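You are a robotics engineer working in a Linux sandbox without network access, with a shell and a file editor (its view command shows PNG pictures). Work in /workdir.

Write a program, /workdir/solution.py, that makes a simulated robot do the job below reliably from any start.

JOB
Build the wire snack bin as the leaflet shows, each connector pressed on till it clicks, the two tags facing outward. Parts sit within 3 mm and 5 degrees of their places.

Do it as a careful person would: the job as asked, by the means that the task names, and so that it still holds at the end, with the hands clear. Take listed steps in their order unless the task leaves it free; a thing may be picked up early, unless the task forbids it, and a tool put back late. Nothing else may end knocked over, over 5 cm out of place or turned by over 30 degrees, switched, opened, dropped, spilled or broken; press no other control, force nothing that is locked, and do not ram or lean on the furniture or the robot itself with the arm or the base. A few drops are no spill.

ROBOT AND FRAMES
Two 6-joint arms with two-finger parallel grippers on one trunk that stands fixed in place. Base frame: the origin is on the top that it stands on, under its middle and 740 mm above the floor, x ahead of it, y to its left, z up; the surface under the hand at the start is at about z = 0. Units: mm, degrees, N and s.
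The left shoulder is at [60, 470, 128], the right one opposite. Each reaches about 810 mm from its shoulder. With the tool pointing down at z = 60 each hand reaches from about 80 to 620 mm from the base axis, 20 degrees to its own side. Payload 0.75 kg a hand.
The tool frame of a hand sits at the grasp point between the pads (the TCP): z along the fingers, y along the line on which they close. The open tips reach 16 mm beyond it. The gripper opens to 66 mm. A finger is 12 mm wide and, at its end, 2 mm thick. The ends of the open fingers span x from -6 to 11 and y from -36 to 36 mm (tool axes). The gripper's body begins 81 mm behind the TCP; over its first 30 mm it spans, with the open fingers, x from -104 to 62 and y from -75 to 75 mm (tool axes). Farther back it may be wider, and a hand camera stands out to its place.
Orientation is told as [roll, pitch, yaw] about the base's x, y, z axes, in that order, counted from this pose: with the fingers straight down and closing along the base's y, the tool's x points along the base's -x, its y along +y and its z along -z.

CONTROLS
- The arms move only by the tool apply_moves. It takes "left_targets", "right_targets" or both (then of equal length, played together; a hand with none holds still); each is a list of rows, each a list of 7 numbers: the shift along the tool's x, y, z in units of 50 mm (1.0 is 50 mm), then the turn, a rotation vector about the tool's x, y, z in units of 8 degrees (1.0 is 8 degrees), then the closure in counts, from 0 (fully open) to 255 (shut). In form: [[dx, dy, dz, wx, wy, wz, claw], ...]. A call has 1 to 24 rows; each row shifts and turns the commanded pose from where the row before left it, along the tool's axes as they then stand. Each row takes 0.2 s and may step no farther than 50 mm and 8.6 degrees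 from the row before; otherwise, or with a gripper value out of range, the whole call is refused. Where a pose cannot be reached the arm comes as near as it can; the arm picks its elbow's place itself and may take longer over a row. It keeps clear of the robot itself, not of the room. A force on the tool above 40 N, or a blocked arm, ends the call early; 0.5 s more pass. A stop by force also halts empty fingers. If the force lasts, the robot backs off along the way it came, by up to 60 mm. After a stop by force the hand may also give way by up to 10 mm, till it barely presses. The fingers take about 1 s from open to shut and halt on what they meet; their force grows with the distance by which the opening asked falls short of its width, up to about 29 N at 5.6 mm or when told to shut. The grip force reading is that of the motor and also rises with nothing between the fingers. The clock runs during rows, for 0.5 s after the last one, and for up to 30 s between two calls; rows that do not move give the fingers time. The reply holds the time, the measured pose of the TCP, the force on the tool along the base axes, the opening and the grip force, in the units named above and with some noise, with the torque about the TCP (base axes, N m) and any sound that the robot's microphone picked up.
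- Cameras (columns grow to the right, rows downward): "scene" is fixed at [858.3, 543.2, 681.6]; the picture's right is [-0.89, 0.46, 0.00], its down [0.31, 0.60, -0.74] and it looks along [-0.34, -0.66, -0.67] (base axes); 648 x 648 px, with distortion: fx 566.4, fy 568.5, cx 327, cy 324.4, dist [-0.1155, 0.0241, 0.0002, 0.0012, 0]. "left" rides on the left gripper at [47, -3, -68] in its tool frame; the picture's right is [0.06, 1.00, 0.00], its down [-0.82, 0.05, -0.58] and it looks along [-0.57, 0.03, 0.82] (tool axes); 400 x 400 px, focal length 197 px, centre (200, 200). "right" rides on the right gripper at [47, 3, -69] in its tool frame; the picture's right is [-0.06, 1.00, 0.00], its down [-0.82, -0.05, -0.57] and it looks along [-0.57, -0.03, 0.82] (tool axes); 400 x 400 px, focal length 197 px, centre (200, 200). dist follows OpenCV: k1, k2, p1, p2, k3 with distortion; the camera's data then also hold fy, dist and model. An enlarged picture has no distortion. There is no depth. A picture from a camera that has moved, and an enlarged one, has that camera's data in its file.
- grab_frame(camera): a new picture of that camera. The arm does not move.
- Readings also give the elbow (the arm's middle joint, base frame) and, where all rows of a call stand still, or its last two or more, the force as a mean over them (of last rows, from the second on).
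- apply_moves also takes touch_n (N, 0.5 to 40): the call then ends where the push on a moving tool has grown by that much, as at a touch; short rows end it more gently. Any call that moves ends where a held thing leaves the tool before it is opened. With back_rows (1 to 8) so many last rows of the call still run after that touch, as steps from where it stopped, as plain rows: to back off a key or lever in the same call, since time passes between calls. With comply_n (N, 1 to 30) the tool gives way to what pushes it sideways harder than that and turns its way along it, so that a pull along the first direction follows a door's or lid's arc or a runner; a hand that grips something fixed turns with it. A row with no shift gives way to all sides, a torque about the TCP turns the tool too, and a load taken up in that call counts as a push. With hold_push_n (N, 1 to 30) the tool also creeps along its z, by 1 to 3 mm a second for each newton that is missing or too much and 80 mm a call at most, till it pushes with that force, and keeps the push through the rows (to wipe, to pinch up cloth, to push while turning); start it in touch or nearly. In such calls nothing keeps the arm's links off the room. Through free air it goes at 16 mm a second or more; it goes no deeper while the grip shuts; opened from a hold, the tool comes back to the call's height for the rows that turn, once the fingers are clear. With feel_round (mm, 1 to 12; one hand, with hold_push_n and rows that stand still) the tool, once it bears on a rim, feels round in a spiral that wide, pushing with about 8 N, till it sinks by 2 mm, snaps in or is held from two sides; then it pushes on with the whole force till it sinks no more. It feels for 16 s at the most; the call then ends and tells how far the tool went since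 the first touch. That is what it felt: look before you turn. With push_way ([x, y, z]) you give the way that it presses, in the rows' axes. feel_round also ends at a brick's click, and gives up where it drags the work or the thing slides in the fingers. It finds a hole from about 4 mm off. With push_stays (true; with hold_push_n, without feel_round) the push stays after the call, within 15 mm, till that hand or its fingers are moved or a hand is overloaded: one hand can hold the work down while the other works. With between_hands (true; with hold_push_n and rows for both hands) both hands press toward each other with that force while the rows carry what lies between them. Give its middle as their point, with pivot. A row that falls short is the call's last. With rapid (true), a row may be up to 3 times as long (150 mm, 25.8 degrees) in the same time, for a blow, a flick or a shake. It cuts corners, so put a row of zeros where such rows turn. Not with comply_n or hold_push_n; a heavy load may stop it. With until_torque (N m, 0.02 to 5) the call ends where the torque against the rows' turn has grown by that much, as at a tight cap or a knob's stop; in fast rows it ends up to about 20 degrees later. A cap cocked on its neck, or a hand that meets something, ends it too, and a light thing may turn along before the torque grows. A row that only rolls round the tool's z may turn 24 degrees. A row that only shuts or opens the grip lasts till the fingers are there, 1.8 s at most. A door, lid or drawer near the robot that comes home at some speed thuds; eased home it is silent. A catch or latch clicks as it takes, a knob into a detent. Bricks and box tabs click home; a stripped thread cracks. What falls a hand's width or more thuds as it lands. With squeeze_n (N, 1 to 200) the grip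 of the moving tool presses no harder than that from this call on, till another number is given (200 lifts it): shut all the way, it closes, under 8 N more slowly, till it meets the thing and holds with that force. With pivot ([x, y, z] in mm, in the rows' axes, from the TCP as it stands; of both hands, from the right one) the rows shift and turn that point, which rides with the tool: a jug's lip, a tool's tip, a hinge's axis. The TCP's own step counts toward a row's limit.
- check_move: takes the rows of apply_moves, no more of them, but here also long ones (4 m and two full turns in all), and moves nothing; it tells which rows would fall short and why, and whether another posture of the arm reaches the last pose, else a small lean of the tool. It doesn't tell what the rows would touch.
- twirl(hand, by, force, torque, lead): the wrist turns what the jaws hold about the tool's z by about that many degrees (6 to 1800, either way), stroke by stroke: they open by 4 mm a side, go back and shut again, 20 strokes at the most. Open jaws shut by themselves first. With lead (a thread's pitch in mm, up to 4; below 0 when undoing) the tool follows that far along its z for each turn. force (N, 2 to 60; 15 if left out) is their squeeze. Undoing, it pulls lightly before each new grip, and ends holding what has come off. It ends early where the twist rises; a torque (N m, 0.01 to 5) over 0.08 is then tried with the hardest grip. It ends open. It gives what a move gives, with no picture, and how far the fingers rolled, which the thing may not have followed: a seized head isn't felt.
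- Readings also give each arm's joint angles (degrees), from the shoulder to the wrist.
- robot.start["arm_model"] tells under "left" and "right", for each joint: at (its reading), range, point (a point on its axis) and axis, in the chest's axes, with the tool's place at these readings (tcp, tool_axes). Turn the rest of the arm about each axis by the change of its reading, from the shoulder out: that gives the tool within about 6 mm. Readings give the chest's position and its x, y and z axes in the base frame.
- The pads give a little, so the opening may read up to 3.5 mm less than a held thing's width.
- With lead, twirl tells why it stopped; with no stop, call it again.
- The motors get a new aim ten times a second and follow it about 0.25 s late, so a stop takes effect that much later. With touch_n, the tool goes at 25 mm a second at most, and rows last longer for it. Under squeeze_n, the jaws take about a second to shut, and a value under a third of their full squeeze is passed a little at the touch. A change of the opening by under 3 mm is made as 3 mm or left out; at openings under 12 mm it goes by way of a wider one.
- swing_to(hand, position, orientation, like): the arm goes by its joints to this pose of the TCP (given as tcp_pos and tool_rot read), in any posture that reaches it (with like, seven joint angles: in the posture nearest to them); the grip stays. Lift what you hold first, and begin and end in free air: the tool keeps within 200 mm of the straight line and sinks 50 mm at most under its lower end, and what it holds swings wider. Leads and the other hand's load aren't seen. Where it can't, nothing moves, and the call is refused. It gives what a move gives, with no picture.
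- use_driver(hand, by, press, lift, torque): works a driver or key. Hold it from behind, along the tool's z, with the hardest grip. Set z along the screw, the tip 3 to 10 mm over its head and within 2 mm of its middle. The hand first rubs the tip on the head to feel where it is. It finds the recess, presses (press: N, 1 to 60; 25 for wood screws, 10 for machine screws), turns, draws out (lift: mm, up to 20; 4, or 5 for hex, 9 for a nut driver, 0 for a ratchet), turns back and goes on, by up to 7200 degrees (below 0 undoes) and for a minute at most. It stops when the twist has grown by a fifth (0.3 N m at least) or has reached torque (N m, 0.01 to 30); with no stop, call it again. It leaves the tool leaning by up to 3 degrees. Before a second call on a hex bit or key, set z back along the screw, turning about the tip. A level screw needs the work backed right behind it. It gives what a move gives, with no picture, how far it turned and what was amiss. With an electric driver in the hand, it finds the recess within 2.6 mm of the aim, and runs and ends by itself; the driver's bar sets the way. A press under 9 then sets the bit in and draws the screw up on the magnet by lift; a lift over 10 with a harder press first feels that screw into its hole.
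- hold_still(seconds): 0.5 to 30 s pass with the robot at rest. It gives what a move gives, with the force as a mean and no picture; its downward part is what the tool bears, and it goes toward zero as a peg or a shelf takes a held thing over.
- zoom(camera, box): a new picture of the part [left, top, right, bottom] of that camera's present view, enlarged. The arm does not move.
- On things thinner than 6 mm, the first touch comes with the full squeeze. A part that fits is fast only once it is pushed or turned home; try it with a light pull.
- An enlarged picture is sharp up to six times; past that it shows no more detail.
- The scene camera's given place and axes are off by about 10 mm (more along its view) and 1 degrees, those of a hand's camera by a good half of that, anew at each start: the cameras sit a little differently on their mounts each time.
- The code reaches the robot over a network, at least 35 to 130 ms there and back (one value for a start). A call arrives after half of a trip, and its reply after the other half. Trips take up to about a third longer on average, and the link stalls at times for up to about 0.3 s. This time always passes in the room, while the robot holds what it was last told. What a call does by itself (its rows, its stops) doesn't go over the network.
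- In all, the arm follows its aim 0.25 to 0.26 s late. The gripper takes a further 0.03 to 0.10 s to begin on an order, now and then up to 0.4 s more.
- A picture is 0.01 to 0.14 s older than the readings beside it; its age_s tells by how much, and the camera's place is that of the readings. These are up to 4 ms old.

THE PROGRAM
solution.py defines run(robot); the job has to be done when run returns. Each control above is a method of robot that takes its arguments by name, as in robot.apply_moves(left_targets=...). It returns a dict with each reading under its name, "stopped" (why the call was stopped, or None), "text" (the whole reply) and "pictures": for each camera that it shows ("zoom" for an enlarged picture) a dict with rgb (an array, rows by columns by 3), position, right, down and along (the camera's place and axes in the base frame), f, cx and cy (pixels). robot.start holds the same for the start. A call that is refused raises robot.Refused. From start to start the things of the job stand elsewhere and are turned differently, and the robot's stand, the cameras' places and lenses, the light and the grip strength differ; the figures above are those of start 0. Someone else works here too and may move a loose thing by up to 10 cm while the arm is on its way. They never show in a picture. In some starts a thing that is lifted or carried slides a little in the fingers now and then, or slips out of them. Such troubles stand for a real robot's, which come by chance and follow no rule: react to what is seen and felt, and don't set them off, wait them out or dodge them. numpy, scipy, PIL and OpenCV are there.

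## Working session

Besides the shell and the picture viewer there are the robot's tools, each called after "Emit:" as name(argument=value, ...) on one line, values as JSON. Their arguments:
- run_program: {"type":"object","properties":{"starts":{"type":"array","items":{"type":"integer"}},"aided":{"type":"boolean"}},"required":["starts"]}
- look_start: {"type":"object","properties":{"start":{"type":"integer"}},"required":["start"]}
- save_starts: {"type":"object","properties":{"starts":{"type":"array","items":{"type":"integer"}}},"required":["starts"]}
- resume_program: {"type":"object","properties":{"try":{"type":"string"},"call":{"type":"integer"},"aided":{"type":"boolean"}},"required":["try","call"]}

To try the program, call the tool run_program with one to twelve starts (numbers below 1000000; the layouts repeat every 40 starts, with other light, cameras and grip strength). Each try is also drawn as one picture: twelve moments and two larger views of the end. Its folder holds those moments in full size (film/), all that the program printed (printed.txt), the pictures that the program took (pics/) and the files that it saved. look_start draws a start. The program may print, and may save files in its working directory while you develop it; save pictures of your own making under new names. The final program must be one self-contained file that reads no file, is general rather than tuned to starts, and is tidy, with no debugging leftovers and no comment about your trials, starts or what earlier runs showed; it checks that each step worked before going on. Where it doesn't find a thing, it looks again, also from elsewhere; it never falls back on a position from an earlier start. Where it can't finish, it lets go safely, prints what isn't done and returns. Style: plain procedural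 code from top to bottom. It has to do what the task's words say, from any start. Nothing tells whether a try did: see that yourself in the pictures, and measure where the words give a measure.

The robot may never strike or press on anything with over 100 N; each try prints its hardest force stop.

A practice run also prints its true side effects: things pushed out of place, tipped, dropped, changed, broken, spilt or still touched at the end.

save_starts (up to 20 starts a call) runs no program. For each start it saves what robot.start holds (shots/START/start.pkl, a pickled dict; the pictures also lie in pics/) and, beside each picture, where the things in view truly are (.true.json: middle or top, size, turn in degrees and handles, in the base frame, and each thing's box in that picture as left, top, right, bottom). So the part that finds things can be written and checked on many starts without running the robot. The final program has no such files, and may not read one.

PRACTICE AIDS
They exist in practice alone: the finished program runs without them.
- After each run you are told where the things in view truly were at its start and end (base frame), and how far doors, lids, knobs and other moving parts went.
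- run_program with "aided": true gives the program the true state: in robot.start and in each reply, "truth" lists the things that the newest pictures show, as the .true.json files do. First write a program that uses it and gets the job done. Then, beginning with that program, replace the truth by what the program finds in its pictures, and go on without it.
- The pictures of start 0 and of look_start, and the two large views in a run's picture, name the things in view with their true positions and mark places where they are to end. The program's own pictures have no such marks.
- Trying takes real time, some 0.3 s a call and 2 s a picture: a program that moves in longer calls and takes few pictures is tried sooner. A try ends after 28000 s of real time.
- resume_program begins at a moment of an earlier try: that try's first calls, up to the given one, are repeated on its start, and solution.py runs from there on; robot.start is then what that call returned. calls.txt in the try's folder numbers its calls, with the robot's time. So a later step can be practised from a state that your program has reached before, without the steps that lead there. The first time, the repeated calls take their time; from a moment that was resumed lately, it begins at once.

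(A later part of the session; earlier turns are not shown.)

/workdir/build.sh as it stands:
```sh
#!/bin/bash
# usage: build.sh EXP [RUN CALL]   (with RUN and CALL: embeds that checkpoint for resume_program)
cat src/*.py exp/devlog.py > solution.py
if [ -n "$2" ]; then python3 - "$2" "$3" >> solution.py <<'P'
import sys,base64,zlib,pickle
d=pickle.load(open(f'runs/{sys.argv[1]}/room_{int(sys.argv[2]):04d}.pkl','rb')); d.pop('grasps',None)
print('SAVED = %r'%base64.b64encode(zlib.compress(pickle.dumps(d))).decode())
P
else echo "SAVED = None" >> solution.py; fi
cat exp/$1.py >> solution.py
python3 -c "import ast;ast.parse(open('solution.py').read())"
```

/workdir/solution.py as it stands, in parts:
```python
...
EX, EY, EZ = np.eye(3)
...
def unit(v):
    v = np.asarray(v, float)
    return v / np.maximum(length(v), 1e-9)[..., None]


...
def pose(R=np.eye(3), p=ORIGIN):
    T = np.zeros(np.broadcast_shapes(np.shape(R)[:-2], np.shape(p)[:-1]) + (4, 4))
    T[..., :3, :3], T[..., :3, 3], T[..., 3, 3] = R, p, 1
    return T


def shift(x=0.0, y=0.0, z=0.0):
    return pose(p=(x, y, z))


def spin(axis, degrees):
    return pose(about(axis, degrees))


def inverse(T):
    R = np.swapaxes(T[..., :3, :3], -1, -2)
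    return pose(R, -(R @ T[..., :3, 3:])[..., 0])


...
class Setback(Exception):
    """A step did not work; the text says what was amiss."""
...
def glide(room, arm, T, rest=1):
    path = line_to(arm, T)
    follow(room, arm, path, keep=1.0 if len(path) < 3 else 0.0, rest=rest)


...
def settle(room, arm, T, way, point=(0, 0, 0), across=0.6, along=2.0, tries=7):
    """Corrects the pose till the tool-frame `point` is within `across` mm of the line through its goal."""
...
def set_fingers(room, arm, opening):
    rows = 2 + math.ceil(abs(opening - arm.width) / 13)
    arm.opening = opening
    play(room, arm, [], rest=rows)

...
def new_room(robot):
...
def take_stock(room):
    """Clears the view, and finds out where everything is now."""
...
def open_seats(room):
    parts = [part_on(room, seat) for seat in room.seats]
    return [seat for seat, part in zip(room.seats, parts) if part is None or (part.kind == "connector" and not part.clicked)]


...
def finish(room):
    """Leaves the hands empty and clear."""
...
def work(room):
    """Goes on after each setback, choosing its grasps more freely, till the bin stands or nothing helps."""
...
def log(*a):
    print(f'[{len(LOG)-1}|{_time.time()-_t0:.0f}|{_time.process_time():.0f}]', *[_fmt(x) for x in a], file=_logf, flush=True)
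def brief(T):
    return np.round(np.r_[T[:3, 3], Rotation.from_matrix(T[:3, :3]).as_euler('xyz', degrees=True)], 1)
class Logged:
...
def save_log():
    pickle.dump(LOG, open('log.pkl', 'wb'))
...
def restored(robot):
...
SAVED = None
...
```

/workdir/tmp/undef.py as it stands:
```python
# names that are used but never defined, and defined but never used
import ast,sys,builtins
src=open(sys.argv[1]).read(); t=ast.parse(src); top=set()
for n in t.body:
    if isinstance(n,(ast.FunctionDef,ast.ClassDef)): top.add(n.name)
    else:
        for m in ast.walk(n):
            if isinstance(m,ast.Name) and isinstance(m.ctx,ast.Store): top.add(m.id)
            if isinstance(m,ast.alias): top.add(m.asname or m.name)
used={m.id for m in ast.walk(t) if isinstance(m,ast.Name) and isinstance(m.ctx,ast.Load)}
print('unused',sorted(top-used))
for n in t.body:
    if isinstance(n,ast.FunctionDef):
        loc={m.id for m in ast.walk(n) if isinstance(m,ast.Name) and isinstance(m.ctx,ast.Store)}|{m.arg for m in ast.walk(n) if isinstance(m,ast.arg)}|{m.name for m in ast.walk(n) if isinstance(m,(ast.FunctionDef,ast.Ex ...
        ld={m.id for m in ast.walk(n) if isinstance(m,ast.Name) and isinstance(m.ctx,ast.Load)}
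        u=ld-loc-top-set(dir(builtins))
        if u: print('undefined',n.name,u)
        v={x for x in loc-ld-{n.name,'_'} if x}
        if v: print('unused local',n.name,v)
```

```bash
cd /workdir && cat > exp/e15.py <<'EOF'

import sys as _sys
_follow, _let_go = follow, let_go
def _dice(room):
    if not hasattr(room, 'dice'):
        room.dice = d = np.random.default_rng(int(1000 * abs(room.robot.start['left_tcp_pos'][0])) + 2)
        room.count = dict(grid=0, connector=0, tag=0, offtag=0, offconnector=0)
        room.at = dict(grid=d.integers(1, 8), connector=0, tag=d.integers(1, 3), offtag=d.integers(1, 3), offconnector=d.integers(1, 10))
    return room.dice
def follow(room, arm, path, keep=1.0, rest=1):
    _dice(room)
    if arm.held is not None and len(path) and _sys._getframe(1).f_code.co_name == 'travel' and _sys._getframe(2).f_code.co_name != 'park':
        room.count[arm.held.kind] += 1
        if room.count[arm.held.kind] == room.at[arm.held.kind]:
            full = np.array([arm.q] + list(path)); w = np.r_[0, np.cumsum(np.abs(np.diff(full, axis=0)).max(axis=1))]
            u = room.dice.random() ** 2 * 0.5 * w[-1]; k = np.searchsorted(w, u, 'right') - 1
            _follow(room, arm, list(full[1:k + 1]) + [full[k] + (u - w[k]) / (w[k + 1] - w[k]) * (full[k + 1] - full[k])], 0, 1)
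            log('CHAOS', arm.held.kind, brief(arm.held.pose))
            set_fingers(room, arm, min(arm.width + 25, 66)); set_fingers(room, arm, 0)
            raise Setback('dropped on purpose')
    return _follow(room, arm, path, keep, rest)
def let_go(room, arm, opening):
    if arm.held is not None and arm.held.kind != 'grid' and _sys._getframe(1).f_code.co_name == 'fit_in':
        key = 'off' + arm.held.kind; room.count[key] += 1
        if room.count[key] == room.at[key]:
            R = room.floor.pose[:3, :3]
            if key == 'offtag':
                T = shift(*(R[:, 0] * room.dice.choice([-5, 5]))) @ arm.tool
            else:
                glide(room, arm, shift(z=16) @ arm.tool)
                T = arm.held.pose @ spin(2, 20) @ inverse(arm.grip)
                T = shift(*(-3 * unit(arm.held.pose[:3, 3] * [1, 1, 0] - room.floor.pose[:3, 3] * [1, 1, 0]))) @ T
            settle(room, arm, T, -EZ, tries=3)
            log('CHAOS', key, brief(arm.held.pose))
    return _let_go(room, arm, opening)

def run(robot):
    try:
        room = restored(robot) if SAVED else new_room(Logged(robot))
        if SAVED and room.unrest: take_stock(room)
        work(room)
        finish(room)
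        log("END", [(s.kind, s.word) for s in open_seats(room)])
    except Exception:
        log(_tb.format_exc())
    finally:
        save_log()
EOF
./build.sh e15 && python3 tmp/undef.py solution.py; rm -rf runs/01* runs/00* runs/020* runs/021* runs/022* runs/023*; du -sh runs
```

```text
unused ['_os', 'run']
unused local stray_wires {'lines'}
8.2G	runs
```

Emit:
run_program(starts=[41,42,43,44,49,51,52,53,80,85,88,90], aided=true)

```text
start 41: the program ran to its end; ended at 2806 s after 2063 calls; force stops 0; side effects: none; picture: runs/030_start41/film.png
truly, at the start (base frame, mm): wire bin floor middle [506.0, -3.0, 10.0], turned -172.0 degrees; wire grid middle [604.0, -286.0, 67.0], turned 90.0 degrees; wire grid middle [567.0, -286.0, 67.0], turned 90.0 degrees; wire grid middle [530.0, -286.0, 67.0], turned 90.0 degrees; wire grid middle [493.0, -286.0, 67.0], turned 90.0 degrees; wire grid middle [456.0, -285.0, 67.0], turned 90.0 degrees; wire grid middle [419.0, -285.0, 67.0], turned 90.0 degrees; wire grid middle [382.0, -285.0, 67.0], turned 90.0 degrees; sweet tag middle [507.0, 401.0, 14.0], turned -148.0 degrees; salty tag middle [524.0, 235.0, 14.0], turned -1.0 degrees; slotted connector middle [336.0, 354.0, 16.0], turned -99.0 degrees; slotted connector middle [612.0, 236.0, 17.0], turned -48.0 degrees; slotted connector middle [473.0, 270.0, 19.0], turned 136.0 degrees; slotted connector middle [378.0, 212.0, 16.0], turned -5.0 degrees; slotted connector middle [478.0, 331.0, 19.0], turned -105.0 degrees; slotted connector middle [406.0, 387.0, 19.0], turned -81.0 degrees
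truly, at the end (base frame, mm): wire bin floor middle [515.0, -54.0, 10.0], turned -160.0 degrees; wire grid middle [553.0, 26.0, 63.0], turned -160.0 degrees; wire grid middle [435.0, -17.0, 63.0], turned -70.0 degrees; wire grid middle [633.0, -11.0, 63.0], turned 110.0 degrees; wire grid middle [515.0, -54.0, 63.0], turned -159.0 degrees; wire grid middle [398.0, -97.0, 63.0], turned 110.0 degrees; wire grid middle [595.0, -92.0, 63.0], turned -58.0 degrees; wire grid middle [478.0, -134.0, 63.0], turned 20.0 degrees; sweet tag middle [552.0, 26.0, 112.0], turned -161.0 degrees; salty tag middle [434.0, -17.0, 112.0], turned -160.0 degrees; slotted connector middle [494.0, 4.0, 116.0], turned 21.0 degrees; slotted connector middle [536.0, -113.0, 116.0], turned -160.0 degrees; slotted connector middle [611.0, 47.0, 116.0], turned -160.0 degrees; slotted connector middle [654.0, -70.0, 116.0], turned -160.0 degrees; slotted connector middle [376.0, -38.0, 116.0], turned -160.0 degrees; slotted connector middle [419.0, -156.0, 116.0], turned 19.0 degrees
Setback: dropped on purpose.
Setback: a connector does not sit right.
Setback: the left arm was stopped: stopped in row 8 (left hand): the held thing left the tool; the commanded pose is now the measured one.
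Setback: the connector has turned in the fingers.
Setback: the connector is not where it should be.
Setback: the connector has turned in the fingers.
Setback: the connector is not where it should be.
Setback: the connector is not where it should be.
Setback: the connector does not click.
Setback: the connector does not click.
Setback: the connector is not where it should be.
Setback: dropped on purpose.
Setback: a tag does not sit right.

start 42: the program ran to its end; ended at 2836 s after 1612 calls; force stops 0; side effects: wire top2 on the floor; picture: runs/030_start42/film.png
truly, at the start (base frame, mm): wire bin floor middle [492.0, 25.0, 10.0], turned 148.0 degrees; wire grid middle [580.0, -259.0, 67.0], turned 99.0 degrees; wire grid middle [544.0, -265.0, 67.0], turned 99.0 degrees; wire grid middle [507.0, -271.0, 67.0], turned 99.0 degrees; wire grid middle [471.0, -277.0, 67.0], turned 99.0 degrees; wire grid middle [434.0, -283.0, 67.0], turned 99.0 degrees; wire grid middle [398.0, -289.0, 67.0], turned 99.0 degrees; wire grid middle [361.0, -295.0, 67.0], turned 99.0 degrees; sweet tag middle [450.0, 267.0, 14.0], turned -112.0 degrees; salty tag middle [404.0, 294.0, 14.0], turned 96.0 degrees; slotted connector middle [604.0, 231.0, 19.0], turned -172.0 degrees; slotted connector middle [596.0, 394.0, 19.0], turned 25.0 degrees; slotted connector middle [501.0, 236.0, 19.0], turned 81.0 degrees; slotted connector middle [515.0, 302.0, 19.0], turned -92.0 degrees; slotted connector middle [504.0, 371.0, 19.0], turned 89.0 degrees; slotted connector middle [412.0, 406.0, 16.0], turned 177.0 degrees
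truly, at the end (base frame, mm): wire bin floor middle [468.0, 31.0, 10.0], turned 146.0 degrees; wire grid middle [452.0, 118.0, 63.0], turned -63.0 degrees; wire grid middle [556.0, 47.0, 63.0], turned -34.0 degrees; wire grid middle [366.0, 102.0, 63.0], turned 91.0 degrees; wire grid middle [468.0, 31.0, 63.0], turned 90.0 degrees; wire grid middle [571.0, -40.0, 63.0], turned 88.0 degrees; wire grid middle [382.0, 15.0, 63.0], turned -35.0 degrees; wire grid middle [485.0, -56.0, 63.0], turned 120.0 degrees; sweet tag middle [450.0, 267.0, 14.0], turned -112.0 degrees; salty tag middle [404.0, 294.0, 14.0], turned 96.0 degrees; slotted connector middle [504.0, 83.0, 116.0], turned 146.0 degrees; slotted connector middle [808.0, -656.0, -722.0], turned 147.0 degrees; slotted connector middle [433.0, -20.0, 116.0], turned -35.0 degrees; slotted connector middle [536.0, -91.0, 116.0], turned -34.0 degrees; slotted connector middle [330.0, 50.0, 116.0], turned 55.0 degrees; slotted connector middle [607.0, 12.0, 116.0], turned 56.0 degrees
Setback: dropped on purpose.
solution.py:2074: UserWarning: Gimbal lock detected. Setting third angle to zero since it is not possible to uniquely determine all angles.
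  step = plan(room, thing, seat)
Setback: the floor is not where it should be.
Setback: a connector does not sit right.
Setback: a connector is not to be found.
Setback: the connector is not where it should be.
Setback: the connector is not where it should be.
Setback: a connector is not to be found.
Setback: the connector is not where it should be.
Setback: a connector is not to be found.
Setback: the connector is not where it should be.
Setback: the connector is not where it should be.
Setback: the connector is not where it should be.
Setback: the connector is not where it should be.

start 43: the program ran to its end; ended at 2851 s after 2203 calls; force stops 0; side effects: none; picture: runs/030_start43/film.png
truly, at the start (base frame, mm): wire bin floor middle [518.0, 102.0, 10.0], turned -9.0 degrees; wire grid middle [650.0, -148.0, 67.0], turned 101.0 degrees; wire grid middle [614.0, -154.0, 67.0], turned 101.0 degrees; wire grid middle [578.0, -161.0, 67.0], turned 101.0 degrees; wire grid middle [541.0, -168.0, 67.0], turned 101.0 degrees; wire grid middle [505.0, -175.0, 67.0], turned 101.0 degrees; wire grid middle [468.0, -181.0, 67.0], turned 101.0 degrees; wire grid middle [432.0, -188.0, 67.0], turned 101.0 degrees; sweet tag middle [425.0, 405.0, 36.0], turned 90.0 degrees; salty tag middle [422.0, 262.0, 6.0], turned 177.0 degrees; slotted connector middle [625.0, 261.0, 16.0], turned -9.0 degrees; slotted connector middle [627.0, 457.0, 17.0], turned 27.0 degrees; slotted connector middle [562.0, 280.0, 19.0], turned -168.0 degrees; slotted connector middle [558.0, 439.0, 19.0], turned 144.0 degrees; slotted connector middle [485.0, 320.0, 19.0], turned -170.0 degrees; slotted connector middle [485.0, 400.0, 19.0], turned -145.0 degrees
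truly, at the end (base frame, mm): wire bin floor middle [516.0, 134.0, 10.0], turned 0.0 degrees; wire grid middle [452.0, 196.0, 63.0], turned 0.0 degrees; wire grid middle [516.0, 134.0, 63.0], turned 1.0 degrees; wire grid middle [641.0, 135.0, 63.0], turned -89.0 degrees; wire grid middle [578.0, 197.0, 63.0], turned 0.0 degrees; wire grid middle [391.0, 133.0, 63.0], turned 97.0 degrees; wire grid middle [579.0, 72.0, 63.0], turned -88.0 degrees; wire grid middle [454.0, 71.0, 63.0], turned -179.0 degrees; sweet tag middle [583.0, 197.0, 112.0], turned -180.0 degrees; salty tag middle [453.0, 196.0, 112.0], turned -180.0 degrees; slotted connector middle [515.0, 197.0, 116.0], turned 1.0 degrees; slotted connector middle [516.0, 72.0, 116.0], turned -89.0 degrees; slotted connector middle [640.0, 197.0, 116.0], turned -89.0 degrees; slotted connector middle [390.0, 196.0, 116.0], turned 90.0 degrees; slotted connector middle [391.0, 71.0, 116.0], turned 180.0 degrees; slotted connector middle [641.0, 72.0, 116.0], turned -90.0 degrees
solution.py:2074: UserWarning: Gimbal lock detected. Setting third angle to zero since it is not possible to uniquely determine all angles.
  step = plan(room, thing, seat)
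solution.py:1907: UserWarning: Gimbal lock detected. Setting third angle to zero since it is not possible to uniquely determine all angles.
  travel(room, giver, joints_for(giver.side, step.place @ inverse(giver.grip)))
Setback: dropped on purpose.
Setback: the grid does not get to its seat.
Setback: a grid does not sit right.
Setback: no grasp brings the grid to its place.
Setback: the grid does not get to its seat.
Setback: no grasp brings the tag to its place.
Setback: dropped on purpose.
Setback: a tag does not sit right.
Setback: the tag is not where it should be.
Setback: the tag is not where it should be.
Setback: the tag is not where it should be.
Setback: the tag is not where it should be.
Setback: the tag is not where it should be.
Setback: the tag is not where it should be.
Setback: the tag is not where it should be.
Setback: the tag is not where it should be.
Setback: the tag is not where it should be.

start 44: the program ran to its end; ended at 2395 s after 1264 calls; force stops 0; side effects: wire top1 on the floor; picture: runs/030_start44/film.png
truly, at the start (base frame, mm): wire bin floor middle [440.0, 185.0, 10.0], turned -2.0 degrees; wire grid middle [590.0, -91.0, 67.0], turned 107.0 degrees; wire grid middle [554.0, -101.0, 67.0], turned 107.0 degrees; wire grid middle [519.0, -112.0, 67.0], turned 107.0 degrees; wire grid middle [484.0, -123.0, 67.0], turned 107.0 degrees; wire grid middle [448.0, -133.0, 67.0], turned 107.0 degrees; wire grid middle [413.0, -144.0, 67.0], turned 107.0 degrees; wire grid middle [377.0, -155.0, 67.0], turned 107.0 degrees; sweet tag middle [375.0, 455.0, 36.0], turned 90.0 degrees; salty tag middle [375.0, 365.0, 36.0], turned 90.0 degrees; slotted connector middle [599.0, 339.0, 19.0], turned 11.0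 degrees; slotted connector middle [612.0, 419.0, 17.0], turned 35.0 degrees; slotted connector middle [538.0, 361.0, 19.0], turned -97.0 degrees; slotted connector middle [505.0, 450.0, 19.0], turned 165.0 degrees; slotted connector middle [436.0, 342.0, 19.0], turned 169.0 degrees; slotted connector middle [435.0, 450.0, 19.0], turned -145.0 degrees
truly, at the end (base frame, mm): wire bin floor middle [439.0, 186.0, 10.0], turned -3.0 degrees; wire grid middle [504.0, 245.0, 63.0], turned -3.0 degrees; wire grid middle [380.0, 251.0, 63.0], turned -93.0 degrees; wire grid middle [439.0, 186.0, 63.0], turned -86.0 degrees; wire grid middle [564.0, 180.0, 63.0], turned 87.0 degrees; wire grid middle [314.0, 192.0, 63.0], turned -86.0 degrees; wire grid middle [499.0, 120.0, 63.0], turned 86.0 degrees; wire grid middle [374.0, 126.0, 63.0], turned 177.0 degrees; sweet tag middle [375.0, 455.0, 36.0], turned 90.0 degrees; salty tag middle [375.0, 365.0, 36.0], turned 90.0 degrees; slotted connector middle [2204.0, 682.0, -730.0], turned -6.0 degrees; slotted connector middle [567.0, 242.0, 116.0], turned -3.0 degrees; slotted connector middle [561.0, 117.0, 116.0], turned -93.0 degrees; slotted connector middle [317.0, 254.0, 116.0], turned 87.0 degrees; slotted connector middle [311.0, 129.0, 116.0], turned 87.0 degrees; slotted connector middle [436.0, 123.0, 116.0], turned 177.0 degrees
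Setback: dropped on purpose.
Setback: a connector does not sit right.
Setback: the connector is not where it should be.
Setback: the connector is not where it should be.
Setback: the connector is not where it should be.
Setback: the connector is not where it should be.
Setback: the connector is not where it should be.
Setback: the connector is not where it should be.
Setback: the connector is not where it should be.
Setback: the connector is not where it should be.
Setback: the connector is not where it should be.
Setback: the connector is not where it should be.

start 49: the program ran to its end; ended at 5880 s after 3850 calls; force stops 2, the hardest at 42 N; side effects: none; picture: runs/030_start49/film.png
truly, at the start (base frame, mm): wire bin floor middle [471.0, 11.0, 10.0], turned -173.0 degrees; wire grid middle [583.0, -197.0, 67.0], turned 100.0 degrees; wire grid middle [546.0, -203.0, 67.0], turned 100.0 degrees; wire grid middle [510.0, -210.0, 67.0], turned 100.0 degrees; wire grid middle [473.0, -216.0, 67.0], turned 100.0 degrees; wire grid middle [437.0, -223.0, 67.0], turned 100.0 degrees; wire grid middle [400.0, -229.0, 67.0], turned 100.0 degrees; wire grid middle [364.0, -235.0, 67.0], turned 100.0 degrees; sweet tag middle [375.0, 355.0, 36.0], turned 90.0 degrees; salty tag middle [415.0, 212.0, 12.0], turned -172.0 degrees; slotted connector middle [613.0, 252.0, 16.0], turned 112.0 degrees; slotted connector middle [613.0, 388.0, 16.0], turned 117.0 degrees; slotted connector middle [503.0, 227.0, 19.0], turned -100.0 degrees; slotted connector middle [501.0, 386.0, 19.0], turned 179.0 degrees; slotted connector middle [487.0, 293.0, 19.0], turned 46.0 degrees; slotted connector middle [415.0, 355.0, 19.0], turned -93.0 degrees
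truly, at the end (base frame, mm): wire bin floor middle [472.0, 11.0, 10.0], turned -173.0 degrees; wire grid middle [527.0, 80.0, 63.0], turned -173.0 degrees; wire grid middle [403.0, 65.0, 63.0], turned -173.0 degrees; wire grid middle [472.0, 11.0, 63.0], turned -173.0 degrees; wire grid middle [596.0, 26.0, 63.0], turned 12.0 degrees; wire grid middle [348.0, -5.0, 63.0], turned -83.0 degrees; wire grid middle [542.0, -44.0, 63.0], turned 97.0 degrees; wire grid middle [418.0, -59.0, 63.0], turned 7.0 degrees; sweet tag middle [375.0, 355.0, 36.0], turned 90.0 degrees; salty tag middle [415.0, 212.0, 12.0], turned -172.0 degrees; slotted connector middle [589.0, 88.0, 116.0], turned -83.0 degrees; slotted connector middle [480.0, -52.0, 117.0], turned -173.0 degrees; slotted connector middle [356.0, -67.0, 116.0], turned -83.0 degrees; slotted connector middle [465.0, 73.0, 116.0], turned -83.0 degrees; slotted connector middle [604.0, -36.0, 116.0], turned -83.0 degrees; slotted connector middle [341.0, 57.0, 116.0], turned -83.0 degrees
Setback: the grid has turned in the fingers.
Setback: dropped on purpose.
solution.py:2074: UserWarning: Gimbal lock detected. Setting third angle to zero since it is not possible to uniquely determine all angles.
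  step = plan(room, thing, seat)
Setback: a connector does not sit right.
Setback: the connector is not where it should be.
Setback: the right arm was stopped: stopped in row 2 (right hand): the force on the tool passed its limit at 40 N (the readings are from after the stop); the commanded pose is now the measured one.
Setback: the right arm was stopped: stopped in row 2 (right hand): the force on the tool passed its limit at 42 N (the readings are from after the stop); the commanded pose is now the measured one.
Setback: the connector does not go onto its seat.
Setback: the connector does not go onto its seat.
Setback: the left arm was stopped: stopped in row 12 (left hand): the held thing left the tool; the commanded pose is now the measured one.
Setback: the connector does not go onto its seat.
Setback: the connector does not go onto its seat.
Setback: the connector does not go onto its seat.
Setback: the connector does not go onto its seat.
Setback: the connector does not go onto its seat.
Setback: the connector does not go onto its seat.
Setback: the connector does not go onto its seat.
Setback: the connector does not go onto its seat.
Setback: the connector does not go onto its seat.
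Setback: the connector does not go onto its seat.
Setback: the right arm was stopped: stopped in row 7 (right hand): the held thing left the tool; the commanded pose is now the measured one.
Setback: the connector is not where it should be.
Setback: a connector is not to be found.
Setback: a connector is not to be found.
Setback: the connector is not where it should be.
Setback: a connector is not to be found.
Setback: the connector is not where it should be.
Setback: the connector is not where it should be.
Setback: a connector is not to be found.
Setback: the connector is not where it should be.
Setback: the connector is not where it should be.

start 51: the program ran to its end; ended at 2232 s after 1568 calls; force stops 0; side effects: none; picture: runs/030_start51/film.png
truly, at the start (base frame, mm): wire bin floor middle [469.0, 41.0, 10.0], turned -17.0 degrees; wire grid middle [590.0, -186.0, 67.0], turned 106.0 degrees; wire grid middle [555.0, -196.0, 67.0], turned 106.0 degrees; wire grid middle [519.0, -207.0, 67.0], turned 106.0 degrees; wire grid middle [483.0, -217.0, 67.0], turned 106.0 degrees; wire grid middle [448.0, -227.0, 67.0], turned 106.0 degrees; wire grid middle [412.0, -237.0, 67.0], turned 106.0 degrees; wire grid middle [377.0, -247.0, 67.0], turned 106.0 degrees; sweet tag middle [375.0, 355.0, 36.0], turned 90.0 degrees; salty tag middle [358.0, 210.0, 11.0], turned -46.0 degrees; slotted connector middle [529.0, 209.0, 16.0], turned 91.0 degrees; slotted connector middle [614.0, 385.0, 16.0], turned 107.0 degrees; slotted connector middle [505.0, 270.0, 19.0], turned 140.0 degrees; slotted connector middle [506.0, 366.0, 19.0], turned -157.0 degrees; slotted connector middle [441.0, 283.0, 19.0], turned -137.0 degrees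; slotted connector middle [419.0, 354.0, 19.0], turned -129.0 degrees
truly, at the end (base frame, mm): wire bin floor middle [440.0, 38.0, 10.0], turned -8.0 degrees; wire grid middle [510.0, 91.0, 63.0], turned 81.0 degrees; wire grid middle [386.0, 108.0, 63.0], turned 83.0 degrees; wire grid middle [440.0, 37.0, 63.0], turned -8.0 degrees; wire grid middle [564.0, 21.0, 63.0], turned -8.0 degrees; wire grid middle [316.0, 54.0, 63.0], turned 82.0 degrees; wire grid middle [493.0, -33.0, 63.0], turned -98.0 degrees; wire grid middle [369.0, -16.0, 63.0], turned -8.0 degrees; sweet tag middle [514.0, 91.0, 112.0], turned 172.0 degrees; salty tag middle [385.0, 109.0, 112.0], turned 172.0 degrees; slotted connector middle [572.0, 83.0, 116.0], turned 82.0 degrees; slotted connector middle [555.0, -41.0, 116.0], turned 82.0 degrees; slotted connector middle [431.0, -24.0, 116.0], turned 172.0 degrees; slotted connector middle [448.0, 100.0, 116.0], turned 171.0 degrees; slotted connector middle [307.0, -7.0, 116.0], turned -98.0 degrees; slotted connector middle [324.0, 117.0, 116.0], turned 172.0 degrees
Setback: dropped on purpose.
solution.py:2074: UserWarning: Gimbal lock detected. Setting third angle to zero since it is not possible to uniquely determine all angles.
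  step = plan(room, thing, seat)
solution.py:1907: UserWarning: Gimbal lock detected. Setting third angle to zero since it is not possible to uniquely determine all angles.
  travel(room, giver, joints_for(giver.side, step.place @ inverse(giver.grip)))
Setback: the fingers do not have the grid as they should.
Setback: the connector is not where it should be.
Setback: the connector is not where it should be.
Setback: dropped on purpose.
Setback: a tag does not sit right.
Setback: the tag is not where it should be.
Setback: the tag is not where it should be.
Setback: the tag is not where it should be.
Setback: the tag is not where it should be.
Setback: the tag is not where it should be.
Setback: the tag is not where it should be.
solution.py:1784: UserWarning: Gimbal lock detected. Setting third angle to zero since it is not possible to uniquely determine all angles.
  found = any(place_tag(room, views, thing, pixel) > 0.85 - room.unrest / 25 for pixel in patches(views[0], thing.word)[:1])
solution.py:2073: UserWarning: Gimbal lock detected. Setting third angle to zero since it is not possible to uniquely determine all angles.
  inspect(room, thing)
solution.py:1787: UserWarning: Gimbal lock detected. Setting third angle to zero since it is not possible to uniquely determine all angles.
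  forget(room, thing)
Setback: the tag is not where it should be.
Setback: the tag is not where it should be.
Setback: the tag is not where it should be.

start 52: the program ran to its end; ended at 1753 s after 1385 calls; force stops 0; side effects: none; picture: runs/030_start52/film.png
truly, at the start (base frame, mm): wire bin floor middle [513.0, 114.0, 10.0], turned -39.0 degrees; wire grid middle [591.0, -207.0, 67.0], turned 73.0 degrees; wire grid middle [556.0, -196.0, 67.0], turned 73.0 degrees; wire grid middle [521.0, -185.0, 67.0], turned 73.0 degrees; wire grid middle [485.0, -175.0, 67.0], turned 73.0 degrees; wire grid middle [450.0, -164.0, 67.0], turned 73.0 degrees; wire grid middle [415.0, -153.0, 67.0], turned 73.0 degrees; wire grid middle [379.0, -142.0, 67.0], turned 73.0 degrees; sweet tag middle [375.0, 455.0, 36.0], turned 90.0 degrees; salty tag middle [412.0, 318.0, 14.0], turned 25.0 degrees; slotted connector middle [586.0, 409.0, 19.0], turned 82.0 degrees; slotted connector middle [585.0, 477.0, 19.0], turned 45.0 degrees; slotted connector middle [511.0, 461.0, 19.0], turned 171.0 degrees; slotted connector middle [455.0, 497.0, 19.0], turned -109.0 degrees; slotted connector middle [435.0, 370.0, 19.0], turned -170.0 degrees; slotted connector middle [428.0, 428.0, 19.0], turned -42.0 degrees
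truly, at the end (base frame, mm): wire bin floor middle [499.0, 156.0, 10.0], turned -63.0 degrees; wire grid middle [416.0, 183.0, 63.0], turned 117.0 degrees; wire grid middle [472.0, 71.0, 63.0], turned -63.0 degrees; wire grid middle [443.0, 267.0, 63.0], turned -149.0 degrees; wire grid middle [499.0, 156.0, 63.0], turned 27.0 degrees; wire grid middle [556.0, 44.0, 63.0], turned 30.0 degrees; wire grid middle [527.0, 240.0, 63.0], turned 117.0 degrees; wire grid middle [584.0, 128.0, 63.0], turned 117.0 degrees; sweet tag middle [416.0, 182.0, 112.0], turned -63.0 degrees; salty tag middle [456.0, 310.0, 12.0], turned -101.0 degrees; slotted connector middle [498.0, 295.0, 116.0], turned 27.0 degrees; slotted connector middle [444.0, 127.0, 116.0], turned 27.0 degrees; slotted connector middle [387.0, 239.0, 116.0], turned 117.0 degrees; slotted connector middle [612.0, 73.0, 116.0], turned -63.0 degrees; slotted connector middle [555.0, 184.0, 116.0], turned -63.0 degrees; slotted connector middle [500.0, 16.0, 116.0], turned 27.0 degrees
Setback: dropped on purpose.
solution.py:2074: UserWarning: Gimbal lock detected. Setting third angle to zero since it is not possible to uniquely determine all angles.
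  step = plan(room, thing, seat)
solution.py:1907: UserWarning: Gimbal lock detected. Setting third angle to zero since it is not possible to uniquely determine all angles.
  travel(room, giver, joints_for(giver.side, step.place @ inverse(giver.grip)))
Setback: dropped on purpose.
Setback: no grasp brings the tag to its place.
Setback: no grasp brings the tag to its place.
Setback: no grasp brings the tag to its place.
Setback: no grasp brings the tag to its place.
Setback: no grasp brings the tag to its place.
Setback: no grasp brings the tag to its place.
Setback: no grasp brings the tag to its place.
Setback: no grasp brings the tag to its place.
Setback: no grasp brings the tag to its place.
Setback: no grasp brings the tag to its place.
Setback: no grasp brings the tag to its place.
Setback: no grasp brings the tag to its place.
Setback: no grasp brings the tag to its place.
Setback: no grasp brings the tag to its place.
Setback: no grasp brings the tag to its place.

start 53: the program ran to its end; ended at 4672 s after 4033 calls; force stops 3, the hardest at 51 N; side effects: wire top4 on the floor; picture: runs/030_start53/film.png
truly, at the start (base frame, mm): wire bin floor middle [493.0, 71.0, 10.0], turned -23.0 degrees; wire grid middle [585.0, -251.0, 67.0], turned 83.0 degrees; wire grid middle [548.0, -247.0, 67.0], turned 83.0 degrees; wire grid middle [511.0, -242.0, 67.0], turned 83.0 degrees; wire grid middle [474.0, -238.0, 67.0], turned 83.0 degrees; wire grid middle [438.0, -233.0, 67.0], turned 83.0 degrees; wire grid middle [401.0, -229.0, 67.0], turned 83.0 degrees; wire grid middle [364.0, -225.0, 67.0], turned 83.0 degrees; sweet tag middle [417.0, 414.0, 6.0], turned -23.0 degrees; salty tag middle [375.0, 265.0, 36.0], turned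 90.0 degrees; slotted connector middle [612.0, 273.0, 16.0], turned 66.0 degrees; slotted connector middle [584.0, 376.0, 19.0], turned 120.0 degrees; slotted connector middle [505.0, 270.0, 19.0], turned 140.0 degrees; slotted connector middle [505.0, 350.0, 19.0], turned 165.0 degrees; slotted connector middle [435.0, 270.0, 19.0], turned -170.0 degrees; slotted connector middle [435.0, 350.0, 19.0], turned -145.0 degrees
truly, at the end (base frame, mm): wire bin floor middle [330.0, -269.0, 110.0], turned -10.0 degrees; wire grid middle [265.0, -197.0, 149.0], turned -8.0 degrees; wire grid middle [286.0, -84.0, 22.0], turned 65.0 degrees; wire grid middle [220.0, -196.0, 78.0], turned -100.0 degrees; wire grid middle [339.0, -217.0, 109.0], turned -100.0 degrees; wire grid middle [318.0, 100.0, 2.0], turned -80.0 degrees; wire grid middle [294.0, -209.0, 33.0], turned 80.0 degrees; wire grid middle [414.0, -230.0, 64.0], turned 170.0 degrees; sweet tag middle [309.0, 554.0, 5.0], turned -39.0 degrees; salty tag middle [163.0, 322.0, 5.0], turned 77.0 degrees; slotted connector middle [613.0, 255.0, 10.0], turned 20.0 degrees; slotted connector middle [363.0, -168.0, 49.0], turned -10.0 degrees; slotted connector middle [244.0, -147.0, 18.0], turned 170.0 degrees; slotted connector middle [447.0, 147.0, -721.0], turned -52.0 degrees; slotted connector middle [278.0, 0.0, 10.0], turned -16.0 degrees; slotted connector middle [140.0, 380.0, 10.0], turned -177.0 degrees
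Setback: dropped on purpose.
Setback: the connector does not click.
Setback: a connector does not sit right.
Setback: the connector does not go onto its seat.
Setback: the connector does not go onto its seat.
Setback: the connector does not go onto its seat.
Setback: the connector does not go onto its seat.
Setback: the fingers do not have the grid as they should.
Setback: the connector does not go onto its seat.
Setback: the fingers do not have the grid as they should.
Setback: the connector does not go onto its seat.
Setback: the connector does not go onto its seat.
Setback: the connector does not go onto its seat.
Setback: the connector does not go onto its seat.
Setback: the connector does not go onto its seat.
Setback: the connector does not go onto its seat.
Setback: the connector does not go onto its seat.
Setback: the connector does not go onto its seat.
Setback: the connector does not go onto its seat.
Setback: the connector does not go onto its seat.
Setback: a connector does not sit right.
Setback: the fingers do not have the connector as they should.
Setback: the floor is not where it should be.
Setback: the floor is not to be seen.
Setback: the left arm was stopped: stopped in row 16 (left hand): the force on the tool passed its limit at 51 N (the readings are from after the stop); the commanded pose is now the measured one.
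Setback: the left arm was stopped: stopped in row 3 (left hand): the force on the tool passed its limit at 50 N (the readings are from after the stop); the commanded pose is now the measured one.
Setback: the left arm was stopped: stopped in row 12 (left hand): the force on the tool passed its limit at 45 N (the readings are from after the stop); the commanded pose is now the measured one.
Setback: the left arm was stopped: stopped in row 24 (left hand): the held thing left the tool; the commanded pose is now the measured one.

start 80: the program ran to its end; ended at 986 s after 672 calls; force stops 0; side effects: none; picture: runs/030_start80/film.png
truly, at the start (base frame, mm): wire bin floor middle [519.0, -90.0, 10.0], turned -112.0 degrees; wire grid middle [632.0, -361.0, 67.0], turned 88.0 degrees; wire grid middle [595.0, -360.0, 67.0], turned 88.0 degrees; wire grid middle [558.0, -358.0, 67.0], turned 88.0 degrees; wire grid middle [521.0, -357.0, 67.0], turned 88.0 degrees; wire grid middle [484.0, -355.0, 67.0], turned 88.0 degrees; wire grid middle [447.0, -354.0, 67.0], turned 88.0 degrees; wire grid middle [410.0, -352.0, 67.0], turned 88.0 degrees; sweet tag middle [425.0, 255.0, 36.0], turned 90.0 degrees; salty tag middle [444.0, 123.0, 14.0], turned 73.0 degrees; slotted connector middle [678.0, 118.0, 10.0], turned 148.0 degrees; slotted connector middle [666.0, 268.0, 16.0], turned -68.0 degrees; slotted connector middle [594.0, 137.0, 19.0], turned 58.0 degrees; slotted connector middle [563.0, 269.0, 19.0], turned -129.0 degrees; slotted connector middle [537.0, 150.0, 19.0], turned -177.0 degrees; slotted connector middle [469.0, 224.0, 19.0], turned -132.0 degrees
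truly, at the end (base frame, mm): wire bin floor middle [495.0, -69.0, 10.0], turned -109.0 degrees; wire grid middle [632.0, -361.0, 67.0], turned 88.0 degrees; wire grid middle [595.0, -360.0, 67.0], turned 88.0 degrees; wire grid middle [558.0, -358.0, 67.0], turned 88.0 degrees; wire grid middle [521.0, -357.0, 67.0], turned 88.0 degrees; wire grid middle [454.0, -187.0, 63.0], turned -19.0 degrees; wire grid middle [575.0, -31.0, 63.0], turned 71.0 degrees; wire grid middle [533.0, -149.0, 63.0], turned 71.0 degrees; sweet tag middle [425.0, 255.0, 36.0], turned 90.0 degrees; salty tag middle [444.0, 123.0, 14.0], turned 73.0 degrees; slotted connector middle [678.0, 118.0, 10.0], turned 148.0 degrees; slotted connector middle [666.0, 268.0, 16.0], turned -68.0 degrees; slotted connector middle [594.0, 137.0, 19.0], turned 58.0 degrees; slotted connector middle [563.0, 269.0, 19.0], turned -129.0 degrees; slotted connector middle [537.0, 150.0, 19.0], turned -177.0 degrees; slotted connector middle [469.0, 224.0, 19.0], turned -132.0 degrees
Setback: dropped on purpose.
solution.py:2074: UserWarning: Gimbal lock detected. Setting third angle to zero since it is not possible to uniquely determine all angles.
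  step = plan(room, thing, seat)
Setback: the grid does not go onto its seat.
Setback: the grid is not where it should be.
Setback: the grid is not where it should be.
Setback: the rack is not where it should be.
Setback: the rack is not to be seen.
Setback: the rack is not to be seen.
Setback: the rack is not to be seen.
Setback: the rack is not to be seen.
Setback: the rack is not to be seen.
Setback: the rack is not to be seen.
Setback: the rack is not to be seen.

start 85: the program ran to its end; ended at 2189 s after 1708 calls; force stops 0; side effects: none; picture: runs/030_start85/film.png
truly, at the start (base frame, mm): wire bin floor middle [518.0, 65.0, 10.0], turned -93.0 degrees; wire grid middle [624.0, -240.0, 67.0], turned 100.0 degrees; wire grid middle [587.0, -247.0, 67.0], turned 100.0 degrees; wire grid middle [551.0, -253.0, 67.0], turned 100.0 degrees; wire grid middle [514.0, -259.0, 67.0], turned 100.0 degrees; wire grid middle [478.0, -266.0, 67.0], turned 100.0 degrees; wire grid middle [441.0, -272.0, 67.0], turned 100.0 degrees; wire grid middle [405.0, -278.0, 67.0], turned 100.0 degrees; sweet tag middle [421.0, 400.0, 36.0], turned 94.0 degrees; salty tag middle [449.0, 351.0, 14.0], turned -83.0 degrees; slotted connector middle [645.0, 348.0, 19.0], turned 57.0 degrees; slotted connector middle [621.0, 408.0, 19.0], turned 119.0 degrees; slotted connector middle [556.0, 324.0, 19.0], turned 144.0 degrees; slotted connector middle [539.0, 445.0, 19.0], turned -105.0 degrees; slotted connector middle [487.0, 319.0, 19.0], turned -167.0 degrees; slotted connector middle [481.0, 399.0, 19.0], turned -141.0 degrees
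truly, at the end (base frame, mm): wire bin floor middle [519.0, 65.0, 10.0], turned -93.0 degrees; wire grid middle [460.0, 130.0, 63.0], turned -93.0 degrees; wire grid middle [454.0, 5.0, 63.0], turned -3.0 degrees; wire grid middle [526.0, 190.0, 63.0], turned -3.0 degrees; wire grid middle [519.0, 65.0, 63.0], turned -3.0 degrees; wire grid middle [513.0, -60.0, 63.0], turned 9.0 degrees; wire grid middle [585.0, 124.0, 63.0], turned 87.0 degrees; wire grid middle [578.0, -1.0, 63.0], turned 87.0 degrees; sweet tag middle [460.0, 125.0, 112.0], turned -93.0 degrees; salty tag middle [454.0, 6.0, 112.0], turned -93.0 degrees; slotted connector middle [457.0, 68.0, 116.0], turned -3.0 degrees; slotted connector middle [575.0, -63.0, 116.0], turned -3.0 degrees; slotted connector middle [582.0, 61.0, 116.0], turned 177.0 degrees; slotted connector middle [450.0, -57.0, 116.0], turned -93.0 degrees; slotted connector middle [463.0, 193.0, 116.0], turned -93.0 degrees; slotted connector middle [588.0, 186.0, 116.0], turned -93.0 degrees
Setback: dropped on purpose.
Setback: the fingers do not have the grid as they should.
Setback: a connector does not sit right.
Setback: the connector is not where it should be.
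solution.py:2074: UserWarning: Gimbal lock detected. Setting third angle to zero since it is not possible to uniquely determine all angles.
  step = plan(room, thing, seat)
Setback: dropped on purpose.
Setback: a tag does not sit right.
Setback: the tag is not where it should be.
Setback: the tag is not where it should be.
Setback: the tag is not where it should be.
Setback: the tag is not where it should be.
Setback: the tag is not where it should be.
Setback: the tag is not where it should be.
Setback: the tag is not where it should be.
Setback: the tag is not where it should be.
Setback: the tag is not where it should be.

start 88: the program ran to its end; ended at 4897 s after 2304 calls; force stops 8, the hardest at 43 N; side effects: none; picture: runs/030_start88/film.png
truly, at the start (base frame, mm): wire bin floor middle [572.0, 91.0, 10.0], turned 90.0 degrees; wire grid middle [639.0, -191.0, 67.0], turned 106.0 degrees; wire grid middle [604.0, -202.0, 67.0], turned 106.0 degrees; wire grid middle [568.0, -212.0, 67.0], turned 106.0 degrees; wire grid middle [533.0, -223.0, 67.0], turned 106.0 degrees; wire grid middle [497.0, -233.0, 67.0], turned 106.0 degrees; wire grid middle [462.0, -244.0, 67.0], turned 106.0 degrees; wire grid middle [426.0, -254.0, 67.0], turned 106.0 degrees; sweet tag middle [518.0, 464.0, 12.0], turned -27.0 degrees; salty tag middle [446.0, 475.0, 6.0], turned -55.0 degrees; slotted connector middle [642.0, 339.0, 19.0], turned 176.0 degrees; slotted connector middle [621.0, 395.0, 19.0], turned 112.0 degrees; slotted connector middle [556.0, 287.0, 19.0], turned 111.0 degrees; slotted connector middle [548.0, 376.0, 19.0], turned -158.0 degrees; slotted connector middle [493.0, 291.0, 19.0], turned -6.0 degrees; slotted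 connector middle [482.0, 401.0, 19.0], turned -148.0 degrees
truly, at the end (base frame, mm): wire bin floor middle [480.0, 71.0, 10.0], turned 80.0 degrees; wire grid middle [429.0, 143.0, 63.0], turned -100.0 degrees; wire grid middle [408.0, 19.0, 63.0], turned -100.0 degrees; wire grid middle [501.0, 194.0, 63.0], turned -10.0 degrees; wire grid middle [480.0, 70.0, 63.0], turned 170.0 degrees; wire grid middle [459.0, -53.0, 63.0], turned 80.0 degrees; wire grid middle [553.0, 122.0, 63.0], turned 80.0 degrees; wire grid middle [531.0, -1.0, 63.0], turned -13.0 degrees; sweet tag middle [518.0, 464.0, 12.0], turned -26.0 degrees; salty tag middle [446.0, 475.0, 6.0], turned -55.0 degrees; slotted connector middle [440.0, 204.0, 116.0], turned -99.0 degrees; slotted connector middle [563.0, 183.0, 116.0], turned 170.0 degrees; slotted connector middle [521.0, -63.0, 116.0], turned 80.0 degrees; slotted connector middle [438.0, 78.0, 131.0], turned -177.0 degrees; slotted connector middle [542.0, 60.0, 116.0], turned 80.0 degrees; slotted connector middle [397.0, -42.0, 116.0], turned 81.0 degrees
Setback: dropped on purpose.
solution.py:2074: UserWarning: Gimbal lock detected. Setting third angle to zero since it is not possible to uniquely determine all angles.
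  step = plan(room, thing, seat)
Setback: the floor is not where it should be.
Setback: a connector does not sit right.
Setback: the fingers do not have the connector as they should.
Setback: the connector is not where it should be.
Setback: the left arm was stopped: stopped in row 2 (left hand): the force on the tool passed its limit at 40 N (the readings are from after the stop); the commanded pose is now the measured one.
Setback: the left arm was stopped: stopped in row 1 (left hand): the force on the tool passed its limit at 40 N (the readings are from after the stop); the commanded pose is now the measured one.
Setback: the left arm was stopped: stopped in row 2 (left hand): the force on the tool passed its limit at 40 N (the readings are from after the stop); the commanded pose is now the measured one.
Setback: the left arm was stopped: stopped in row 2 (left hand): the force on the tool passed its limit at 41 N (the readings are from after the stop); the commanded pose is now the measured one.
Setback: the left arm was stopped: stopped in row 2 (left hand): the force on the tool passed its limit at 42 N (the readings are from after the stop); the commanded pose is now the measured one.
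Setback: the left arm was stopped: stopped in row 2 (left hand): the force on the tool passed its limit at 40 N (the readings are from after the stop); the commanded pose is now the measured one.
Setback: the left arm was stopped: stopped in row 2 (left hand): the force on the tool passed its limit at 43 N (the readings are from after the stop); the commanded pose is now the measured one.
Setback: the left arm was stopped: stopped in row 2 (left hand): the force on the tool passed its limit at 41 N (the readings are from after the stop); the commanded pose is now the measured one.
Setback: a connector is not to be found.
Setback: a connector is not to be found.
Setback: the connector is not where it should be.
Setback: the connector is not where it should be.
Setback: the connector is not where it should be.
Setback: a connector is not to be found.
Setback: the connector is not where it should be.
Setback: the connector is not where it should be.
Setback: the connector is not where it should be.
Setback: a connector is not to be found.

start 90: the program ran to its end; ended at 1682 s after 1354 calls; force stops 0; side effects: none; picture: runs/030_start90/film.png
truly, at the start (base frame, mm): wire bin floor middle [537.0, 94.0, 10.0], turned 22.0 degrees; wire grid middle [633.0, -175.0, 67.0], turned 87.0 degrees; wire grid middle [596.0, -173.0, 67.0], turned 87.0 degrees; wire grid middle [560.0, -171.0, 67.0], turned 87.0 degrees; wire grid middle [523.0, -169.0, 67.0], turned 87.0 degrees; wire grid middle [486.0, -167.0, 67.0], turned 87.0 degrees; wire grid middle [449.0, -165.0, 67.0], turned 87.0 degrees; wire grid middle [412.0, -163.0, 67.0], turned 87.0 degrees; sweet tag middle [432.0, 369.0, 30.0], turned 21.0 degrees; salty tag middle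 [437.0, 314.0, 36.0], turned 91.0 degrees; slotted connector middle [662.0, 286.0, 19.0], turned -34.0 degrees; slotted connector middle [653.0, 430.0, 19.0], turned 102.0 degrees; slotted connector middle [567.0, 321.0, 19.0], turned 141.0 degrees; slotted connector middle [565.0, 401.0, 19.0], turned 166.0 degrees; slotted connector middle [494.0, 285.0, 19.0], turned 151.0 degrees; slotted connector middle [484.0, 458.0, 16.0], turned -27.0 degrees
truly, at the end (base frame, mm): wire bin floor middle [512.0, 111.0, 10.0], turned 11.0 degrees; wire grid middle [561.0, 185.0, 63.0], turned -169.0 degrees; wire grid middle [439.0, 161.0, 63.0], turned -79.0 degrees; wire grid middle [635.0, 135.0, 63.0], turned 101.0 degrees; wire grid middle [512.0, 111.0, 63.0], turned -79.0 degrees; wire grid middle [389.0, 87.0, 63.0], turned -79.0 degrees; wire grid middle [585.0, 62.0, 63.0], turned 100.0 degrees; wire grid middle [462.0, 38.0, 63.0], turned -80.0 degrees; sweet tag middle [560.0, 185.0, 112.0], turned -169.0 degrees; salty tag middle [441.0, 162.0, 112.0], turned -169.0 degrees; slotted connector middle [622.0, 197.0, 116.0], turned 11.0 degrees; slotted connector middle [500.0, 173.0, 116.0], turned 101.0 degrees; slotted connector middle [401.0, 26.0, 116.0], turned 101.0 degrees; slotted connector middle [377.0, 149.0, 116.0], turned -170.0 degrees; slotted connector middle [524.0, 50.0, 116.0], turned -79.0 degrees; slotted connector middle [646.0, 74.0, 116.0], turned -169.0 degrees
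solution.py:2074: UserWarning: Gimbal lock detected. Setting third angle to zero since it is not possible to uniquely determine all angles.
  step = plan(room, thing, seat)
Setback: dropped on purpose.
solution.py:1907: UserWarning: Gimbal lock detected. Setting third angle to zero since it is not possible to uniquely determine all angles.
  travel(room, giver, joints_for(giver.side, step.place @ inverse(giver.grip)))
Setback: the connector is not where it should be.
Setback: dropped on purpose.
```

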